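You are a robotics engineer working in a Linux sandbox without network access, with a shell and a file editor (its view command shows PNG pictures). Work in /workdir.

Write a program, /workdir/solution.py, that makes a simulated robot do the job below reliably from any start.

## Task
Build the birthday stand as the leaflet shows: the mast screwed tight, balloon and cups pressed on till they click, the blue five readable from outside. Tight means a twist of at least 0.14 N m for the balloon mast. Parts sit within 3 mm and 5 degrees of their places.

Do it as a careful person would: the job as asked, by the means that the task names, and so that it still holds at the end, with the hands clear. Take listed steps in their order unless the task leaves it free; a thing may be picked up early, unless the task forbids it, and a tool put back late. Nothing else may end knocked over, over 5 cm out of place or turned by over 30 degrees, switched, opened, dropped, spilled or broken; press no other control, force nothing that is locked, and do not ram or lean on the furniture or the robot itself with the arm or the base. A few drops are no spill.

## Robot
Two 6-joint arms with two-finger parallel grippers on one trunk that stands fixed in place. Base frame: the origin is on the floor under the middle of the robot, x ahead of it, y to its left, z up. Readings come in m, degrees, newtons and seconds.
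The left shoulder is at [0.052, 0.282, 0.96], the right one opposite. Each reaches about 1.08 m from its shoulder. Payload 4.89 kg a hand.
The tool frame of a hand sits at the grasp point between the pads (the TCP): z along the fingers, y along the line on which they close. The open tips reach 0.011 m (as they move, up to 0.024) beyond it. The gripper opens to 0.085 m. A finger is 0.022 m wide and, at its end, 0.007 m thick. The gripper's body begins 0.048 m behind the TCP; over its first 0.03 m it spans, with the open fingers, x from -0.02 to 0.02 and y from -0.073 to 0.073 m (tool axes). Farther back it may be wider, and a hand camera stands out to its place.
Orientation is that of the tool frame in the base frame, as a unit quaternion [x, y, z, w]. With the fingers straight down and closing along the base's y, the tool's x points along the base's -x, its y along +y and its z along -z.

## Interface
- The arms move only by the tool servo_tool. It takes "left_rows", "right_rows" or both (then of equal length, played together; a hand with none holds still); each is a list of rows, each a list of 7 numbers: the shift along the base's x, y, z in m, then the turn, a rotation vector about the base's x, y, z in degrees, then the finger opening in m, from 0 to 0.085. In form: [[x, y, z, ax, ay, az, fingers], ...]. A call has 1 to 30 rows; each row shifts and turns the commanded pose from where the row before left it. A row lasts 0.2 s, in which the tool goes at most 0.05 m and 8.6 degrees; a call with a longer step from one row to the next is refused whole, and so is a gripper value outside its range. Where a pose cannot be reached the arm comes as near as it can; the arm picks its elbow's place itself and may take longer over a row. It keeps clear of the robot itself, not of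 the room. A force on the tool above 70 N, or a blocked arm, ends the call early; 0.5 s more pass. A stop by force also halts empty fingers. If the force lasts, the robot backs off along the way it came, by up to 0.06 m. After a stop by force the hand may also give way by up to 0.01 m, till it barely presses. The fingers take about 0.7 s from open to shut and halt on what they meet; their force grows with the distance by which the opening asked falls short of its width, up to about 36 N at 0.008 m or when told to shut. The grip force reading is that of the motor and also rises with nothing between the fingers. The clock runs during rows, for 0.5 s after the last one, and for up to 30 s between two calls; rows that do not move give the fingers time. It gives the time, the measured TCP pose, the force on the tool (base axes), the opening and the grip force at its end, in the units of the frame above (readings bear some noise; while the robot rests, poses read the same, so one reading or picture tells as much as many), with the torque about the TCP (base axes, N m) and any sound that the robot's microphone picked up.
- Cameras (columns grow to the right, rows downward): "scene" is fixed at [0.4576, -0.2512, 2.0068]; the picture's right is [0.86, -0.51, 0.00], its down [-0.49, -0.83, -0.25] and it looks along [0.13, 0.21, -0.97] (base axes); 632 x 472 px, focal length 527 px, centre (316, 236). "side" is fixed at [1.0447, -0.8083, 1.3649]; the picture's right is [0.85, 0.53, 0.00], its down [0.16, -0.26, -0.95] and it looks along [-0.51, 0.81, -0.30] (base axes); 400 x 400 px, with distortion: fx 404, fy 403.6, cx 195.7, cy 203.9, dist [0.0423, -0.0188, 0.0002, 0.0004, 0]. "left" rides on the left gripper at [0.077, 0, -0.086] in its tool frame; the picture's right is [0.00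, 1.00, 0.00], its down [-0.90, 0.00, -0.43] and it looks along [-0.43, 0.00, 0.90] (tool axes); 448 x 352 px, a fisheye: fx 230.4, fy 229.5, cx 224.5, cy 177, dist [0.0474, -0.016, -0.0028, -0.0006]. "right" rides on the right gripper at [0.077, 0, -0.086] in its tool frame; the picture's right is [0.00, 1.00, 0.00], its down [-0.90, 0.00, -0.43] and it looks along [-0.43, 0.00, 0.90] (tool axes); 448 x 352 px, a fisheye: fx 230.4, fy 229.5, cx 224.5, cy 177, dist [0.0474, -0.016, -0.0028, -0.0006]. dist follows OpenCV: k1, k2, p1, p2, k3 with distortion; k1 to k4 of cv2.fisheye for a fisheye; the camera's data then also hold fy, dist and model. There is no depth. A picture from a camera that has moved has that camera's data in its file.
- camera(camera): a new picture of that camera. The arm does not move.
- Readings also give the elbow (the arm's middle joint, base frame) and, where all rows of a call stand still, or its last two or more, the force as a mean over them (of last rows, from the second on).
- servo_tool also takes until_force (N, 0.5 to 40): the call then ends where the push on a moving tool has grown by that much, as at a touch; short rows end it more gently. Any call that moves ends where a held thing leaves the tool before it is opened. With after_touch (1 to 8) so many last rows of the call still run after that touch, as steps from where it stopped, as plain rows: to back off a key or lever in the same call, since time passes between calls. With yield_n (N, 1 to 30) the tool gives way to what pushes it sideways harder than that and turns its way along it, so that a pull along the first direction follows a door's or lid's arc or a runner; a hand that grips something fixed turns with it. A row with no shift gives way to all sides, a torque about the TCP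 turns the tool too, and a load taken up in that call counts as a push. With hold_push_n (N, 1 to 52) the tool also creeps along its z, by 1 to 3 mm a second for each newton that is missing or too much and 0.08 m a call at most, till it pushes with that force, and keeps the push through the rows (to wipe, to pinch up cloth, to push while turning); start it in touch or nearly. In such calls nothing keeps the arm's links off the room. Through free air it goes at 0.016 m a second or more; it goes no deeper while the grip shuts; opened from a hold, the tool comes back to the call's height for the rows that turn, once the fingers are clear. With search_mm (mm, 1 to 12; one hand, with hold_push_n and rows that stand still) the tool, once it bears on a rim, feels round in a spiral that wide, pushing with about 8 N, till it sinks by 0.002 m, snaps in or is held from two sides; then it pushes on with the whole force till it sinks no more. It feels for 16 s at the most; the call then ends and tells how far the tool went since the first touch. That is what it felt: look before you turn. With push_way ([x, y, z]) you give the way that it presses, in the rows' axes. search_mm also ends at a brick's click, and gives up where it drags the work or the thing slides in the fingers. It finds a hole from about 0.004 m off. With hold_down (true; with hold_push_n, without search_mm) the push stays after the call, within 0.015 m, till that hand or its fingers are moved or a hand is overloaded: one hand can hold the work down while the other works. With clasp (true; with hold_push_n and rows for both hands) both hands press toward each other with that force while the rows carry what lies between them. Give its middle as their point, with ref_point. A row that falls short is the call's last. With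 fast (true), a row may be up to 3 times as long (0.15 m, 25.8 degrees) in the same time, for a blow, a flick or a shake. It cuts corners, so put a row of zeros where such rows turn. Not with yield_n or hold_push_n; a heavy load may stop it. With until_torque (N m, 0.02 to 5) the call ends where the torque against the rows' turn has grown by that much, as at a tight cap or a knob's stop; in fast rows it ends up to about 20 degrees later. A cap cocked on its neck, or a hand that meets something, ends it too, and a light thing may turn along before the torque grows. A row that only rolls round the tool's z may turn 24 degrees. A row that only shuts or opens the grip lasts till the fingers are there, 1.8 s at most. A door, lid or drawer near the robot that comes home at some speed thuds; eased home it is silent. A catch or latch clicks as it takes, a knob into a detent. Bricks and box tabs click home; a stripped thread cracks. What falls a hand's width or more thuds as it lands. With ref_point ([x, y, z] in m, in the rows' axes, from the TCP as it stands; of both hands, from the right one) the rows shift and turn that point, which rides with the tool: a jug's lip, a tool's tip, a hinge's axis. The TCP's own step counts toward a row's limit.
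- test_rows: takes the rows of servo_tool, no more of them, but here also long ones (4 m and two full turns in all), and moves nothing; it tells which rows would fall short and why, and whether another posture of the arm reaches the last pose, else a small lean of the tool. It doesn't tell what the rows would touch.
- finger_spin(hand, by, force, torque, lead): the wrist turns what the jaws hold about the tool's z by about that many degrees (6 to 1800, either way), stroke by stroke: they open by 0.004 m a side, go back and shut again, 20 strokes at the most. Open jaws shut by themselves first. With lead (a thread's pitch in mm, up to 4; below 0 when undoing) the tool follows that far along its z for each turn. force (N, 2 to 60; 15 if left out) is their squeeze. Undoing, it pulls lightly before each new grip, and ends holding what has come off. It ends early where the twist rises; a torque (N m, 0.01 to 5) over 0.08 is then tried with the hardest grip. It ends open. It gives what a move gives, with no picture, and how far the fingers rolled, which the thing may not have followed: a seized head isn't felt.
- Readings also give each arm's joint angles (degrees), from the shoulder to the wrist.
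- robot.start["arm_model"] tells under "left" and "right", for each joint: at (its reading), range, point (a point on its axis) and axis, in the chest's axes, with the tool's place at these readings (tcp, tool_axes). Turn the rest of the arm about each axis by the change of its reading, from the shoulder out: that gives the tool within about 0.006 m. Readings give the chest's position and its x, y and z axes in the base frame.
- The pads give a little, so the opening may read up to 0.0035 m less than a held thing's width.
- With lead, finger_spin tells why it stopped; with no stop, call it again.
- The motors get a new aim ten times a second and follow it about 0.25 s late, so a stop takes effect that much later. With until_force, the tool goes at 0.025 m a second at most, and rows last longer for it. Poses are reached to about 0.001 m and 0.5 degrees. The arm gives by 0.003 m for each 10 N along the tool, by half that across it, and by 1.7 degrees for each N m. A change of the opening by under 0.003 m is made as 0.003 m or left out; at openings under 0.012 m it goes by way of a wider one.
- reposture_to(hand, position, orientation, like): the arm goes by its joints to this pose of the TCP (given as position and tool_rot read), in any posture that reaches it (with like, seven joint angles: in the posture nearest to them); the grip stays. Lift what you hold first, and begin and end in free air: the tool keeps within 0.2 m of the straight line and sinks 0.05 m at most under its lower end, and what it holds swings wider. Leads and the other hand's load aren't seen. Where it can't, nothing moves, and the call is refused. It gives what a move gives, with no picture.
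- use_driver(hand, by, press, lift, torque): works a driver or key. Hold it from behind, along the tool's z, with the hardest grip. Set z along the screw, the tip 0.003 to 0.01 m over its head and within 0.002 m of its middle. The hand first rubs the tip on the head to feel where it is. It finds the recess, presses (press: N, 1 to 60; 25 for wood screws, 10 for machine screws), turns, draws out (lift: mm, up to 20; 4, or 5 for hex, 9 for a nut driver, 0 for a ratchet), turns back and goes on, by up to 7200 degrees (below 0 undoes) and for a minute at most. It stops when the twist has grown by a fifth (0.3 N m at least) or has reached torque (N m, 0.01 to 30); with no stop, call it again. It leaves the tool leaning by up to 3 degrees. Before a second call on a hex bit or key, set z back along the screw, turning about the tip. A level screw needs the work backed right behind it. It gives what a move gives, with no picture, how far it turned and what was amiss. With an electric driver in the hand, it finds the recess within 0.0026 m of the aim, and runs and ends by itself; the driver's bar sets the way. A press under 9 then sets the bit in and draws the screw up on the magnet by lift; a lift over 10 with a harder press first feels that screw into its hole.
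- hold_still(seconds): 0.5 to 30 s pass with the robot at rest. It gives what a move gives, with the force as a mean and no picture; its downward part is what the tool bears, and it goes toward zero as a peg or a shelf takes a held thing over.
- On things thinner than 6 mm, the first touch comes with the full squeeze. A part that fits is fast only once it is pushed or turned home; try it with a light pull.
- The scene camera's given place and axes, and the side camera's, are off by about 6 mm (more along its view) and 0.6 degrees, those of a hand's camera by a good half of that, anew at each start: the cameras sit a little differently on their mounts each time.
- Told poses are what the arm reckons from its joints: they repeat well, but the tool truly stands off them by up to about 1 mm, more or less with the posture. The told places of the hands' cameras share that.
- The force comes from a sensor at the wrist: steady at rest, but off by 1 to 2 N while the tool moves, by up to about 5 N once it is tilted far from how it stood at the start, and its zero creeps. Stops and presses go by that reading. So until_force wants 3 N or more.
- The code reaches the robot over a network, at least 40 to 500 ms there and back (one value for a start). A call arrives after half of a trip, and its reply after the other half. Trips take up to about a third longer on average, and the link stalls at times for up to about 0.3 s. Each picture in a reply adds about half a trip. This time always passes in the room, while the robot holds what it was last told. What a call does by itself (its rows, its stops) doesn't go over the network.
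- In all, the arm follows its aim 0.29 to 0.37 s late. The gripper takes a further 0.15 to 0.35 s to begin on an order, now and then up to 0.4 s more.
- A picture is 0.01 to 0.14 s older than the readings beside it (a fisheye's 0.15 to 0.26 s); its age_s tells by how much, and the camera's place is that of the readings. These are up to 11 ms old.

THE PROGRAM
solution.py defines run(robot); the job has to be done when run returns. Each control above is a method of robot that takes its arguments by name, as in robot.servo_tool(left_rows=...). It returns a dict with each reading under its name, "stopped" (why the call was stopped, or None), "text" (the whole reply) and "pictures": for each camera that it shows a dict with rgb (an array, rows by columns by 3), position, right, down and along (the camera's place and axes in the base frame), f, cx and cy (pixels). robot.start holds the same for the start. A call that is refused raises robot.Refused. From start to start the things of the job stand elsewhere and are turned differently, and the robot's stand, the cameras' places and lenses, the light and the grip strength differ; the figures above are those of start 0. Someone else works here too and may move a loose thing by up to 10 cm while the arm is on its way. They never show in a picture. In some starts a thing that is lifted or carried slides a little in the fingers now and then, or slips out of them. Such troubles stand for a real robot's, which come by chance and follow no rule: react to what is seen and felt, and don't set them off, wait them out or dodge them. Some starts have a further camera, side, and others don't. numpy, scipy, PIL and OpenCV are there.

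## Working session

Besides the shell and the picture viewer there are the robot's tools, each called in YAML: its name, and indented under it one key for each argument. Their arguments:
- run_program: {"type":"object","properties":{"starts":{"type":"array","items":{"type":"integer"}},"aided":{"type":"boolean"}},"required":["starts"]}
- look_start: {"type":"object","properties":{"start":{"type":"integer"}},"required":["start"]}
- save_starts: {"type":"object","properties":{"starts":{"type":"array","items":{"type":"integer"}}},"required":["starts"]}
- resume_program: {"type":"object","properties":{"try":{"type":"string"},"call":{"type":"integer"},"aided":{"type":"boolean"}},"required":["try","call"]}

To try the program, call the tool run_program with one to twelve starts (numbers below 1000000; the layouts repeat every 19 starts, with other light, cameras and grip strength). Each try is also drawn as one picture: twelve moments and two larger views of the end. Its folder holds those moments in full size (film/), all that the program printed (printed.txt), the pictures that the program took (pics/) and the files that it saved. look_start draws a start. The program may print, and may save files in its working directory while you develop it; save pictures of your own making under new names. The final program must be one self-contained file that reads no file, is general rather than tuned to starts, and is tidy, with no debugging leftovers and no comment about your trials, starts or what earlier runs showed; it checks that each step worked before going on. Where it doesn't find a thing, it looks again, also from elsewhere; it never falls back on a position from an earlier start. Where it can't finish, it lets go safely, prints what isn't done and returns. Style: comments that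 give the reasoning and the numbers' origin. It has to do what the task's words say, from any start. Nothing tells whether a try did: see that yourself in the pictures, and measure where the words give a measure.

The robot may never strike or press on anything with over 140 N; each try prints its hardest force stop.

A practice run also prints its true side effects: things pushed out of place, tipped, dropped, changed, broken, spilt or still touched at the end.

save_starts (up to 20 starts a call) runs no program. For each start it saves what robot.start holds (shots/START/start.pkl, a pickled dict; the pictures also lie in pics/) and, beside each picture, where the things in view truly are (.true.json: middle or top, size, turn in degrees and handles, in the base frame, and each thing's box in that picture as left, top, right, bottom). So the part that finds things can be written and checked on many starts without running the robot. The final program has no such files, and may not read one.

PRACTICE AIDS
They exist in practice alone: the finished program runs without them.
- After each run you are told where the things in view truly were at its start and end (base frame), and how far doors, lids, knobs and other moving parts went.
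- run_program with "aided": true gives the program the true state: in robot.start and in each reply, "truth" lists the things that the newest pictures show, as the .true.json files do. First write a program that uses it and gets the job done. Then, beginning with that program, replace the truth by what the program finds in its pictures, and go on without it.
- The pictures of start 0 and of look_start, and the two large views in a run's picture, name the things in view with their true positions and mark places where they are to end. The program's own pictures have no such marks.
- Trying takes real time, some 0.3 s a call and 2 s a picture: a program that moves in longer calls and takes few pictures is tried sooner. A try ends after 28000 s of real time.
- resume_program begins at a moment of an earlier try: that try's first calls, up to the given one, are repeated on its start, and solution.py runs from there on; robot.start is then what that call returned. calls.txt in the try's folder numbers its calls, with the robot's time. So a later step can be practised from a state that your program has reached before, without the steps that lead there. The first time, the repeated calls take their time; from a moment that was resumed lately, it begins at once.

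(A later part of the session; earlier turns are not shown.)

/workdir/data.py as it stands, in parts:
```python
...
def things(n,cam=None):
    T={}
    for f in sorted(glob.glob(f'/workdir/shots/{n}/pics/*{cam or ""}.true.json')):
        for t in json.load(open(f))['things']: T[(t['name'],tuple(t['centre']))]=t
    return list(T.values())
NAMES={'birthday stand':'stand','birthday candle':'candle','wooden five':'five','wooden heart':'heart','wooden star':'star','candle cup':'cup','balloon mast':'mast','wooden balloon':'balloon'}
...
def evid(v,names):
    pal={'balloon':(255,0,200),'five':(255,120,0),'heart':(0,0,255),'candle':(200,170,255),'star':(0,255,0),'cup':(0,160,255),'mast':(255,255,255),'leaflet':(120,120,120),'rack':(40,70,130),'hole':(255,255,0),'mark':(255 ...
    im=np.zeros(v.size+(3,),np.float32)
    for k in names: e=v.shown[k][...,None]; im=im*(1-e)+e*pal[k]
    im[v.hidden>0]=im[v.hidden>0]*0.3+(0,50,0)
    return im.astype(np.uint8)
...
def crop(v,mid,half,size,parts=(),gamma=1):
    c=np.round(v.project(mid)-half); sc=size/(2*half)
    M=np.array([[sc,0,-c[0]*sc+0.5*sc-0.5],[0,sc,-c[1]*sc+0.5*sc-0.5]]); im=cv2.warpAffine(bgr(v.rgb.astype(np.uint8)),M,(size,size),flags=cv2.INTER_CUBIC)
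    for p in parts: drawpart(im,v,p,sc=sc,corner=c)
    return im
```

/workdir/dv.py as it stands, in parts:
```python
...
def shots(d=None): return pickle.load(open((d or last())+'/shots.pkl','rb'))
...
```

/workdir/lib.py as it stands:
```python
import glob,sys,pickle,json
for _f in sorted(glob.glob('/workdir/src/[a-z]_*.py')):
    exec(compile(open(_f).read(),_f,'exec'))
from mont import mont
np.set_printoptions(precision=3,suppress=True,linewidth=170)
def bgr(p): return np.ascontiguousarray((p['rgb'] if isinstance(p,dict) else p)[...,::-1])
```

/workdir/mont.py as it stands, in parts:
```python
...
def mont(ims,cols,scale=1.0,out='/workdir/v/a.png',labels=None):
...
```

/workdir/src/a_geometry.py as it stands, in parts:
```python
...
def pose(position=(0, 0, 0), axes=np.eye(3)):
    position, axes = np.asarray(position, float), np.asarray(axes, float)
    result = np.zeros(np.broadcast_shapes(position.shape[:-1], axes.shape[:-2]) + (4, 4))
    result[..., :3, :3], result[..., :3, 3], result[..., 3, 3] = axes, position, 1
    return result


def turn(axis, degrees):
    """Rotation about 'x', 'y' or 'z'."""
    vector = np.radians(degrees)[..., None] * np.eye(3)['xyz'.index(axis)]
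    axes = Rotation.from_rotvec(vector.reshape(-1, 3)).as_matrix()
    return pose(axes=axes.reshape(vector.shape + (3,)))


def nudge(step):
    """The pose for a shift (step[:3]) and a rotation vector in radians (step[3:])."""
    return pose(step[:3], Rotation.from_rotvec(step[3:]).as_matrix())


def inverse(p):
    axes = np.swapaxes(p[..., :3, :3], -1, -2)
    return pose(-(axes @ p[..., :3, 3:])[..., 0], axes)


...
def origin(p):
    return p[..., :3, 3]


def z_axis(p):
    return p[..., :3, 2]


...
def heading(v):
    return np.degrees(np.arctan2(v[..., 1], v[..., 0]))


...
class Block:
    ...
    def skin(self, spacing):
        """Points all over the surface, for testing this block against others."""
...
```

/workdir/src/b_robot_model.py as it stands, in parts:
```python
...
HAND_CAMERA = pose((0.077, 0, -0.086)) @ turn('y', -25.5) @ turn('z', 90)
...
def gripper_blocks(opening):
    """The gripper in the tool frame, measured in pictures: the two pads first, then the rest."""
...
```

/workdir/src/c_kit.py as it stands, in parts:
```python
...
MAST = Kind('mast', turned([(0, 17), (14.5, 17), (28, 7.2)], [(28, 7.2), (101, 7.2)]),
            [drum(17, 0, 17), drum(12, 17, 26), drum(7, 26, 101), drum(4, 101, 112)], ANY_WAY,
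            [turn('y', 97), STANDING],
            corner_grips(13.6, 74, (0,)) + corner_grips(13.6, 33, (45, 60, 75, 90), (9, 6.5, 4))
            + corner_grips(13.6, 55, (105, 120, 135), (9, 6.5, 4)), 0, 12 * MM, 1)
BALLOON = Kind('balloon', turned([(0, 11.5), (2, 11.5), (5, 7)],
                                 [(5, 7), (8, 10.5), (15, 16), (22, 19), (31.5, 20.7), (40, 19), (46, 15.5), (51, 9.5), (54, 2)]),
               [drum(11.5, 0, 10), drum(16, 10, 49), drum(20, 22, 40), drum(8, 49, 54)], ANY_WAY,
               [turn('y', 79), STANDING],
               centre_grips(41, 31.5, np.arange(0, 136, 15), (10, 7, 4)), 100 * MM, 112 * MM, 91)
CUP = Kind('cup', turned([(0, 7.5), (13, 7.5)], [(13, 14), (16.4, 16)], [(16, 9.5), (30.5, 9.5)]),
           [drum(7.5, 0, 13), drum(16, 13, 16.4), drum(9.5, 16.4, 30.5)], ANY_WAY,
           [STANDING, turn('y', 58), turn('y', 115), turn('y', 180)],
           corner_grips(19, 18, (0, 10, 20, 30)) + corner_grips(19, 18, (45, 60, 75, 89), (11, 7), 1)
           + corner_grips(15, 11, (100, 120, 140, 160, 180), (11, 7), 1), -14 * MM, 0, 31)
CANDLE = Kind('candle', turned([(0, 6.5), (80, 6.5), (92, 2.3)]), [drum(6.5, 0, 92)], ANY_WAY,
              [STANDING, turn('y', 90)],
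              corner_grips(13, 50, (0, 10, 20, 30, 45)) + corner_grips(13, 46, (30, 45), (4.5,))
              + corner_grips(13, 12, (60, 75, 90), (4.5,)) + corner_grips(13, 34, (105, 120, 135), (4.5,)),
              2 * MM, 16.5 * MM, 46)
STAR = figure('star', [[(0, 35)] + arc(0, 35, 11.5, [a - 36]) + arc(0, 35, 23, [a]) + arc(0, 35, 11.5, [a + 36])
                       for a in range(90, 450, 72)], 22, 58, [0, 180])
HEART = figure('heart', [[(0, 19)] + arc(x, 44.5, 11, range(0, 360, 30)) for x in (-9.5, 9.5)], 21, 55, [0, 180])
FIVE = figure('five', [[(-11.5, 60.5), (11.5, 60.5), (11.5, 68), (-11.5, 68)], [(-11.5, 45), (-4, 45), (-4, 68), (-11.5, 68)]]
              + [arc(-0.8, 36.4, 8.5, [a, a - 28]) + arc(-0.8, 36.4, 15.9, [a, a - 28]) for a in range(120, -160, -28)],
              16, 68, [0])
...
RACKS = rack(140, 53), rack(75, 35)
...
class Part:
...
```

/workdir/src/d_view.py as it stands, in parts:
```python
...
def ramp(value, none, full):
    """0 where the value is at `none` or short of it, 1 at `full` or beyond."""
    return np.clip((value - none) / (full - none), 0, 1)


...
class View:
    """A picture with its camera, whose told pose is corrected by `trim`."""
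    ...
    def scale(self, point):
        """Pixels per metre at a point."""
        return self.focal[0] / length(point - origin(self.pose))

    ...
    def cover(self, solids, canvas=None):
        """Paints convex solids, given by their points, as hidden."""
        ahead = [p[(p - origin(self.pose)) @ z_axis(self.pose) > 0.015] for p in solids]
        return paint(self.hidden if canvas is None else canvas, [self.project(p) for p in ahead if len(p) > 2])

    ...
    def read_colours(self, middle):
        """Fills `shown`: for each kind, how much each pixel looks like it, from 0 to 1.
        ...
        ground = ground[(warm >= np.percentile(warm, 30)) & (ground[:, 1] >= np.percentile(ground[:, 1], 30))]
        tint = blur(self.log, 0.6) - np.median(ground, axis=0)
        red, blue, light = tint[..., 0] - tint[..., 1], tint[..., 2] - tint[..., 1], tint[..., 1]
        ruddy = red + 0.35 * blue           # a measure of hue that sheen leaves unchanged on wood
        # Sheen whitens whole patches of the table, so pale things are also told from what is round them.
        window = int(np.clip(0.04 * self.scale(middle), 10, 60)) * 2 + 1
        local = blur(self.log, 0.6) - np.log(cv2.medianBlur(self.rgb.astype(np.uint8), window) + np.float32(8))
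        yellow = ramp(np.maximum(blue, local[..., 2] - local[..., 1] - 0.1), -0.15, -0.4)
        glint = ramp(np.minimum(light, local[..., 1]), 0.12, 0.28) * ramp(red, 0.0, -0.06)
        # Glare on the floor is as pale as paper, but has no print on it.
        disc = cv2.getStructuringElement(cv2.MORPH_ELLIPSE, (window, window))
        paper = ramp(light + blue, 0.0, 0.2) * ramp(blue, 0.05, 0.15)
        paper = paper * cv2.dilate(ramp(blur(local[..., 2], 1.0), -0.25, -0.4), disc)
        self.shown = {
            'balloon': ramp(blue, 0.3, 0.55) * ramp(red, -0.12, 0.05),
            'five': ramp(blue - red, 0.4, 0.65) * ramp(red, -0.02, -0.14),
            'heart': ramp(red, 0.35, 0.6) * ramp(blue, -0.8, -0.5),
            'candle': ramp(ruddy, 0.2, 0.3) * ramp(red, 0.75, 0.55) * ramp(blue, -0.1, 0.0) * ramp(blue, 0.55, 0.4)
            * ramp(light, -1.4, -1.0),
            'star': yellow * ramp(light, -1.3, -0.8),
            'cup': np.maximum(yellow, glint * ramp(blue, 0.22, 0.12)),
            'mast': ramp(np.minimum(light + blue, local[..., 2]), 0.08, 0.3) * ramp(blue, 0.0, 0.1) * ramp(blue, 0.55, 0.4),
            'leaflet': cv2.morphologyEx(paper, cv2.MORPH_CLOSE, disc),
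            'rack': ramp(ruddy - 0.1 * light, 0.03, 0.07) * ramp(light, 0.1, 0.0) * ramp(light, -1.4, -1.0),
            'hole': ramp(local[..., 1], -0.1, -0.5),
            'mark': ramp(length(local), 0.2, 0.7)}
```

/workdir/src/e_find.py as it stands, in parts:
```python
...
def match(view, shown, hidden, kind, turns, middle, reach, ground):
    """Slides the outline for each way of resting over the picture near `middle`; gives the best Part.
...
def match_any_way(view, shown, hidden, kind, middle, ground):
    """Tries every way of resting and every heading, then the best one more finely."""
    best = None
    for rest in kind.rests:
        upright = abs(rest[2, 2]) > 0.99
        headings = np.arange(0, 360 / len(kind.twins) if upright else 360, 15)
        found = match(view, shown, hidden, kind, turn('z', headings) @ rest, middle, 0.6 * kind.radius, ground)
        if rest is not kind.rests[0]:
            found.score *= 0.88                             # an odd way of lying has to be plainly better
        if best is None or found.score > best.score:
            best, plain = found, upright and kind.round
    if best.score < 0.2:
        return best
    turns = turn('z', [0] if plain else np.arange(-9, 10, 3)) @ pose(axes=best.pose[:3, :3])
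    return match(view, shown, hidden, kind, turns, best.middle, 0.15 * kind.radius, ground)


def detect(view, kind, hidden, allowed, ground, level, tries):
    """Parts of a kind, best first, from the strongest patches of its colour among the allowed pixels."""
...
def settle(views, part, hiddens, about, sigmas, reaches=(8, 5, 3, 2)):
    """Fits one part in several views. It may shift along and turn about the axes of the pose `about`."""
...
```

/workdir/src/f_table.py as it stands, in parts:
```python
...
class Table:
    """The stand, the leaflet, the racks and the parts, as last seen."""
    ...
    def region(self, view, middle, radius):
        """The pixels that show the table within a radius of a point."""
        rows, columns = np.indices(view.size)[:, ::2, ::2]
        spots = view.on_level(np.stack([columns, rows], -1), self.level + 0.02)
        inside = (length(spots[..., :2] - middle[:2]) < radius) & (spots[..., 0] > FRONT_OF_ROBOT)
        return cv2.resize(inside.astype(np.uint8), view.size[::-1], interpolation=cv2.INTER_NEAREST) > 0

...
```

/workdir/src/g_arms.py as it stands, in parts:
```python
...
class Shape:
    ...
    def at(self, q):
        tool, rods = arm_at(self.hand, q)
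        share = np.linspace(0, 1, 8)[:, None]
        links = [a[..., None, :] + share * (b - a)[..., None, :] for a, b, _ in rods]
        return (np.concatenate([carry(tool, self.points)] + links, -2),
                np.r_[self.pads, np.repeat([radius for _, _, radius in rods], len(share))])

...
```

View /workdir/v/a.png

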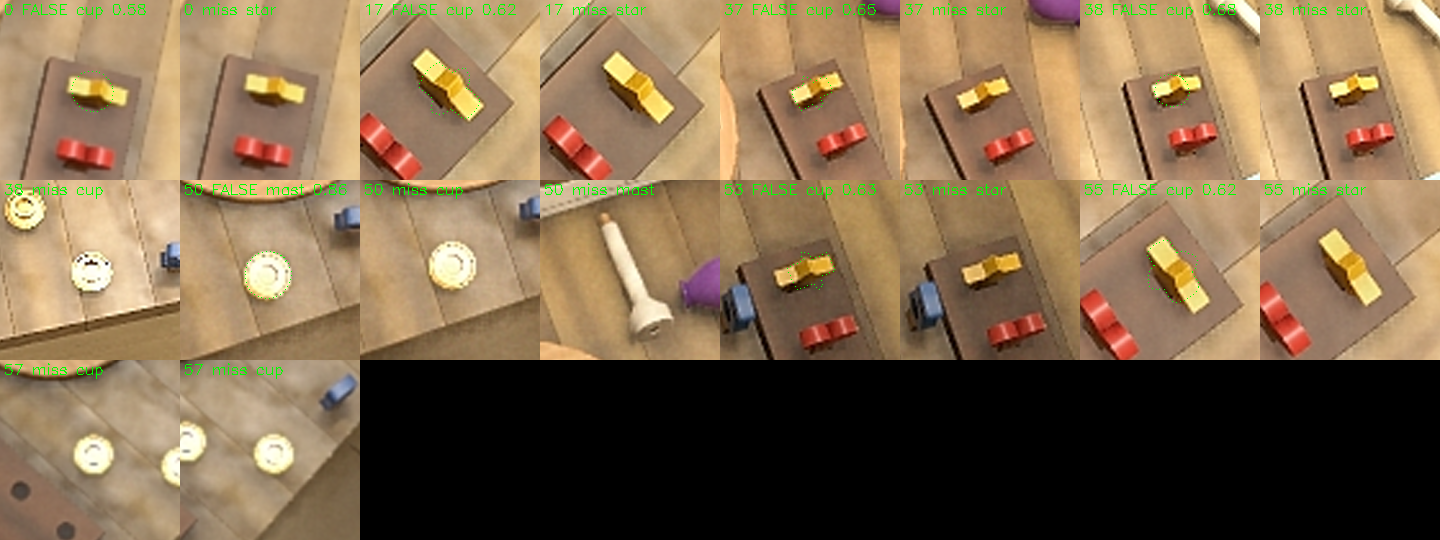

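```bash
cd /workdir && python3 - <<'E'
s=open('src/d_view.py').read()
s=s.replace("'star': yellow * ramp(light, -1.3, -0.8),","'star': yellow,")
s=s.replace("'cup': np.maximum(yellow, glint * ramp(blue, 0.22, 0.12)),","'cup': np.maximum(yellow, glint),")
s=s.replace("ramp(red, 0.0, -0.06)\n","ramp(red, 0.0, -0.06) * ramp(blue, 0.5, 0.4)\n")
open('src/d_view.py','w').write(s)
s=open('src/e_find.py').read()
s=s.replace("""        if rest is not kind.rests[0]:
            found.score *= 0.88                             # an odd way of lying has to be plainly better
        if best is None or found.score > best.score:
            best, plain = found, upright and kind.round
""","""        trust = 1.0 if rest is kind.rests[0] else 0.8       # an odd way of resting has to be plainly better
        if best is None or found.score * trust > best.score * best_trust:
            best, best_trust, plain = found, trust, upright and kind.round
""").replace("""    best = None
    for rest in kind.rests:""","""    best, best_trust, plain = None, 1.0, False
    for rest in kind.rests:""").replace("""    return match(view, shown, hidden, kind, turns, best.middle, 0.15 * kind.radius, ground)
""","""    best = match(view, shown, hidden, kind, turns, best.middle, 0.15 * kind.radius, ground)
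    return Part(kind, best.pose, best.score * best_trust)
""")
open('src/e_find.py','w').write(s)
E
cat > /tmp/t8.py <<'E'
import sys,time; sys.path[:0]=['/workdir']
from data import *
S=pickle.load(open('runs/004_start0/shots.pkl','rb'))
x=np.load('/tmp/corr0.npy'); trim=nudge(x[:6])
tb=Table(0.97); tb.stand=pose(x[6:9])@turn('z',np.degrees(x[9])); tb.racks={RACKS[i]:Part(RACKS[i],p) for i,p in pickle.load(open('/tmp/racks0.pkl','rb')).items()}
T={NAMES[t['name']]:t for t in things(0)}
ims=[]
for i,k,c in [(8,CUP,[0.485,-0.093,0.985]),(9,CUP,[0.485,-0.093,0.985]),(10,FIVE,None),(11,HEART,None),(12,STAR,None),(13,MAST,None),(14,BALLOON,None),(15,CANDLE,[0.391,0.056,1.021])]:
    c=np.array(c or T[k.name]['centre']); v=View(S[i]['pic'],trim); tool=v.told@inverse(HAND_CAMERA)
    v.cover([b.at(tool).skin(0.015) for b in gripper_blocks(0.085)]); v.read_colours(c); t0=time.time()
    r=detect(v,k,v.hidden,tb.region(v,c,0.05),tb.ground,0.97,2)[0]
    f=settle([v],r,[v.hidden],pose(r.middle),[0.005,0.005,0.002,3,3,10])
    print(k.name,'%.2f %.2f'%(r.score,f.score),origin(f.pose),f.middle,c,z_axis(f.pose),round(heading(f.pose[:3,0])),T[k.name]['yaw'],round(time.time()-t0,2))
    half=1.5*k.radius*v.scale(c); ims.append(crop(v,f.middle,half,440,[f]))
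    w=View(dict(S[i]['pic'],rgb=evid(v,[k.name])[...,::-1]),trim); ims.append(crop(w,f.middle,half,440,[f]))
mont(ims,4,0.8)
E
python3 /tmp/t8.py
```

```text
cup 0.73 0.65 [ 0.485 -0.09   0.969] [ 0.486 -0.09   0.984] [ 0.485 -0.093  0.985] [ 0.004 -0.015  1.   ] 0 -36.0 0.22
cup 0.84 0.88 [ 0.483 -0.094  0.973] [ 0.483 -0.094  0.988] [ 0.485 -0.093  0.985] [-0.042  0.009  0.999] -1 -36.0 0.21
five 0.64 0.66 [ 0.53  -0.154  0.967] [ 0.535 -0.149  1.011] [ 0.533 -0.152  1.004] [0.121 0.095 0.988] -86 -55.0 0.2
heart 0.80 0.45 [ 0.726 -0.215  0.973] [ 0.726 -0.213  1.01 ] [ 0.727 -0.214  1.003] [-0.016  0.054  0.998] 108 -45.0 0.14
star 0.75 0.57 [ 0.761 -0.177  0.975] [ 0.761 -0.178  1.012] [ 0.762 -0.178  1.004] [-0.004 -0.022  1.   ] 143 -45.0 0.27
mast 0.31 0.26 [ 0.9   -0.164  0.99 ] [ 0.881 -0.21   0.983] [ 0.873 -0.215  0.982] [-0.381 -0.915 -0.134] 67 -50.0 0.08
balloon 0.91 0.92 [ 0.88  -0.032  0.985] [ 0.862 -0.051  0.99 ] [ 0.865 -0.052  0.989] [-0.663 -0.726  0.183] -127 -43.0 0.09
candle 0.69 0.83 [0.393 0.068 0.974] [0.391 0.061 1.02 ] [0.391 0.056 1.021] [-0.037 -0.138  0.99 ] 2 -45.0 0.07
```

View /workdir/v/a.png

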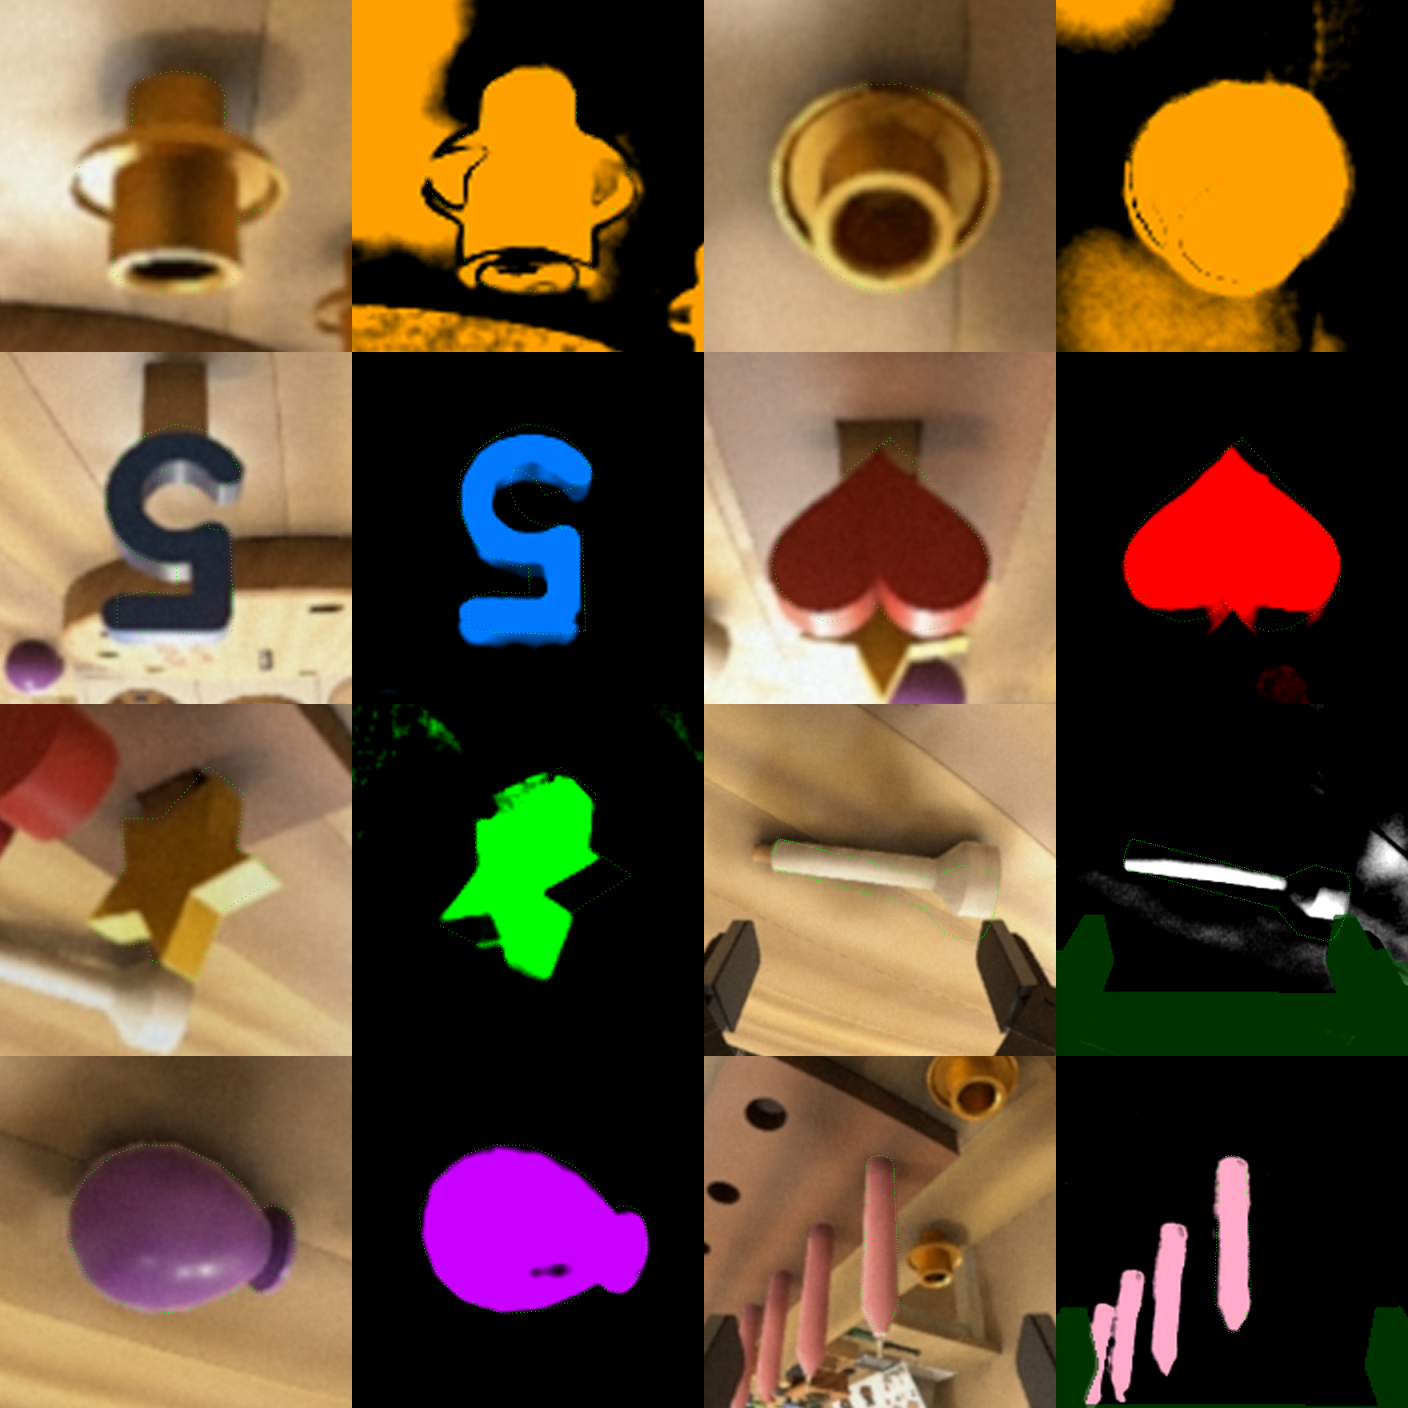

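```bash
cd /workdir; ls; wc -l src/*; cat build.sh
```

```text
build.sh
data.py
dv.py
exp
fake.py
last.sh
lib.py
mont.py
pics
runs
shots
solution.py
src
start0
v
  165 src/a_geometry.py
   90 src/b_robot_model.py
  182 src/c_kit.py
  134 src/d_view.py
  221 src/e_find.py
  126 src/f_table.py
  181 src/g_arms.py
 1099 total
#!/bin/bash
# usage: build.sh [extra files...]  -> solution.py
cd /workdir && cat src/[a-z]_*.py "$@" > solution.py
```

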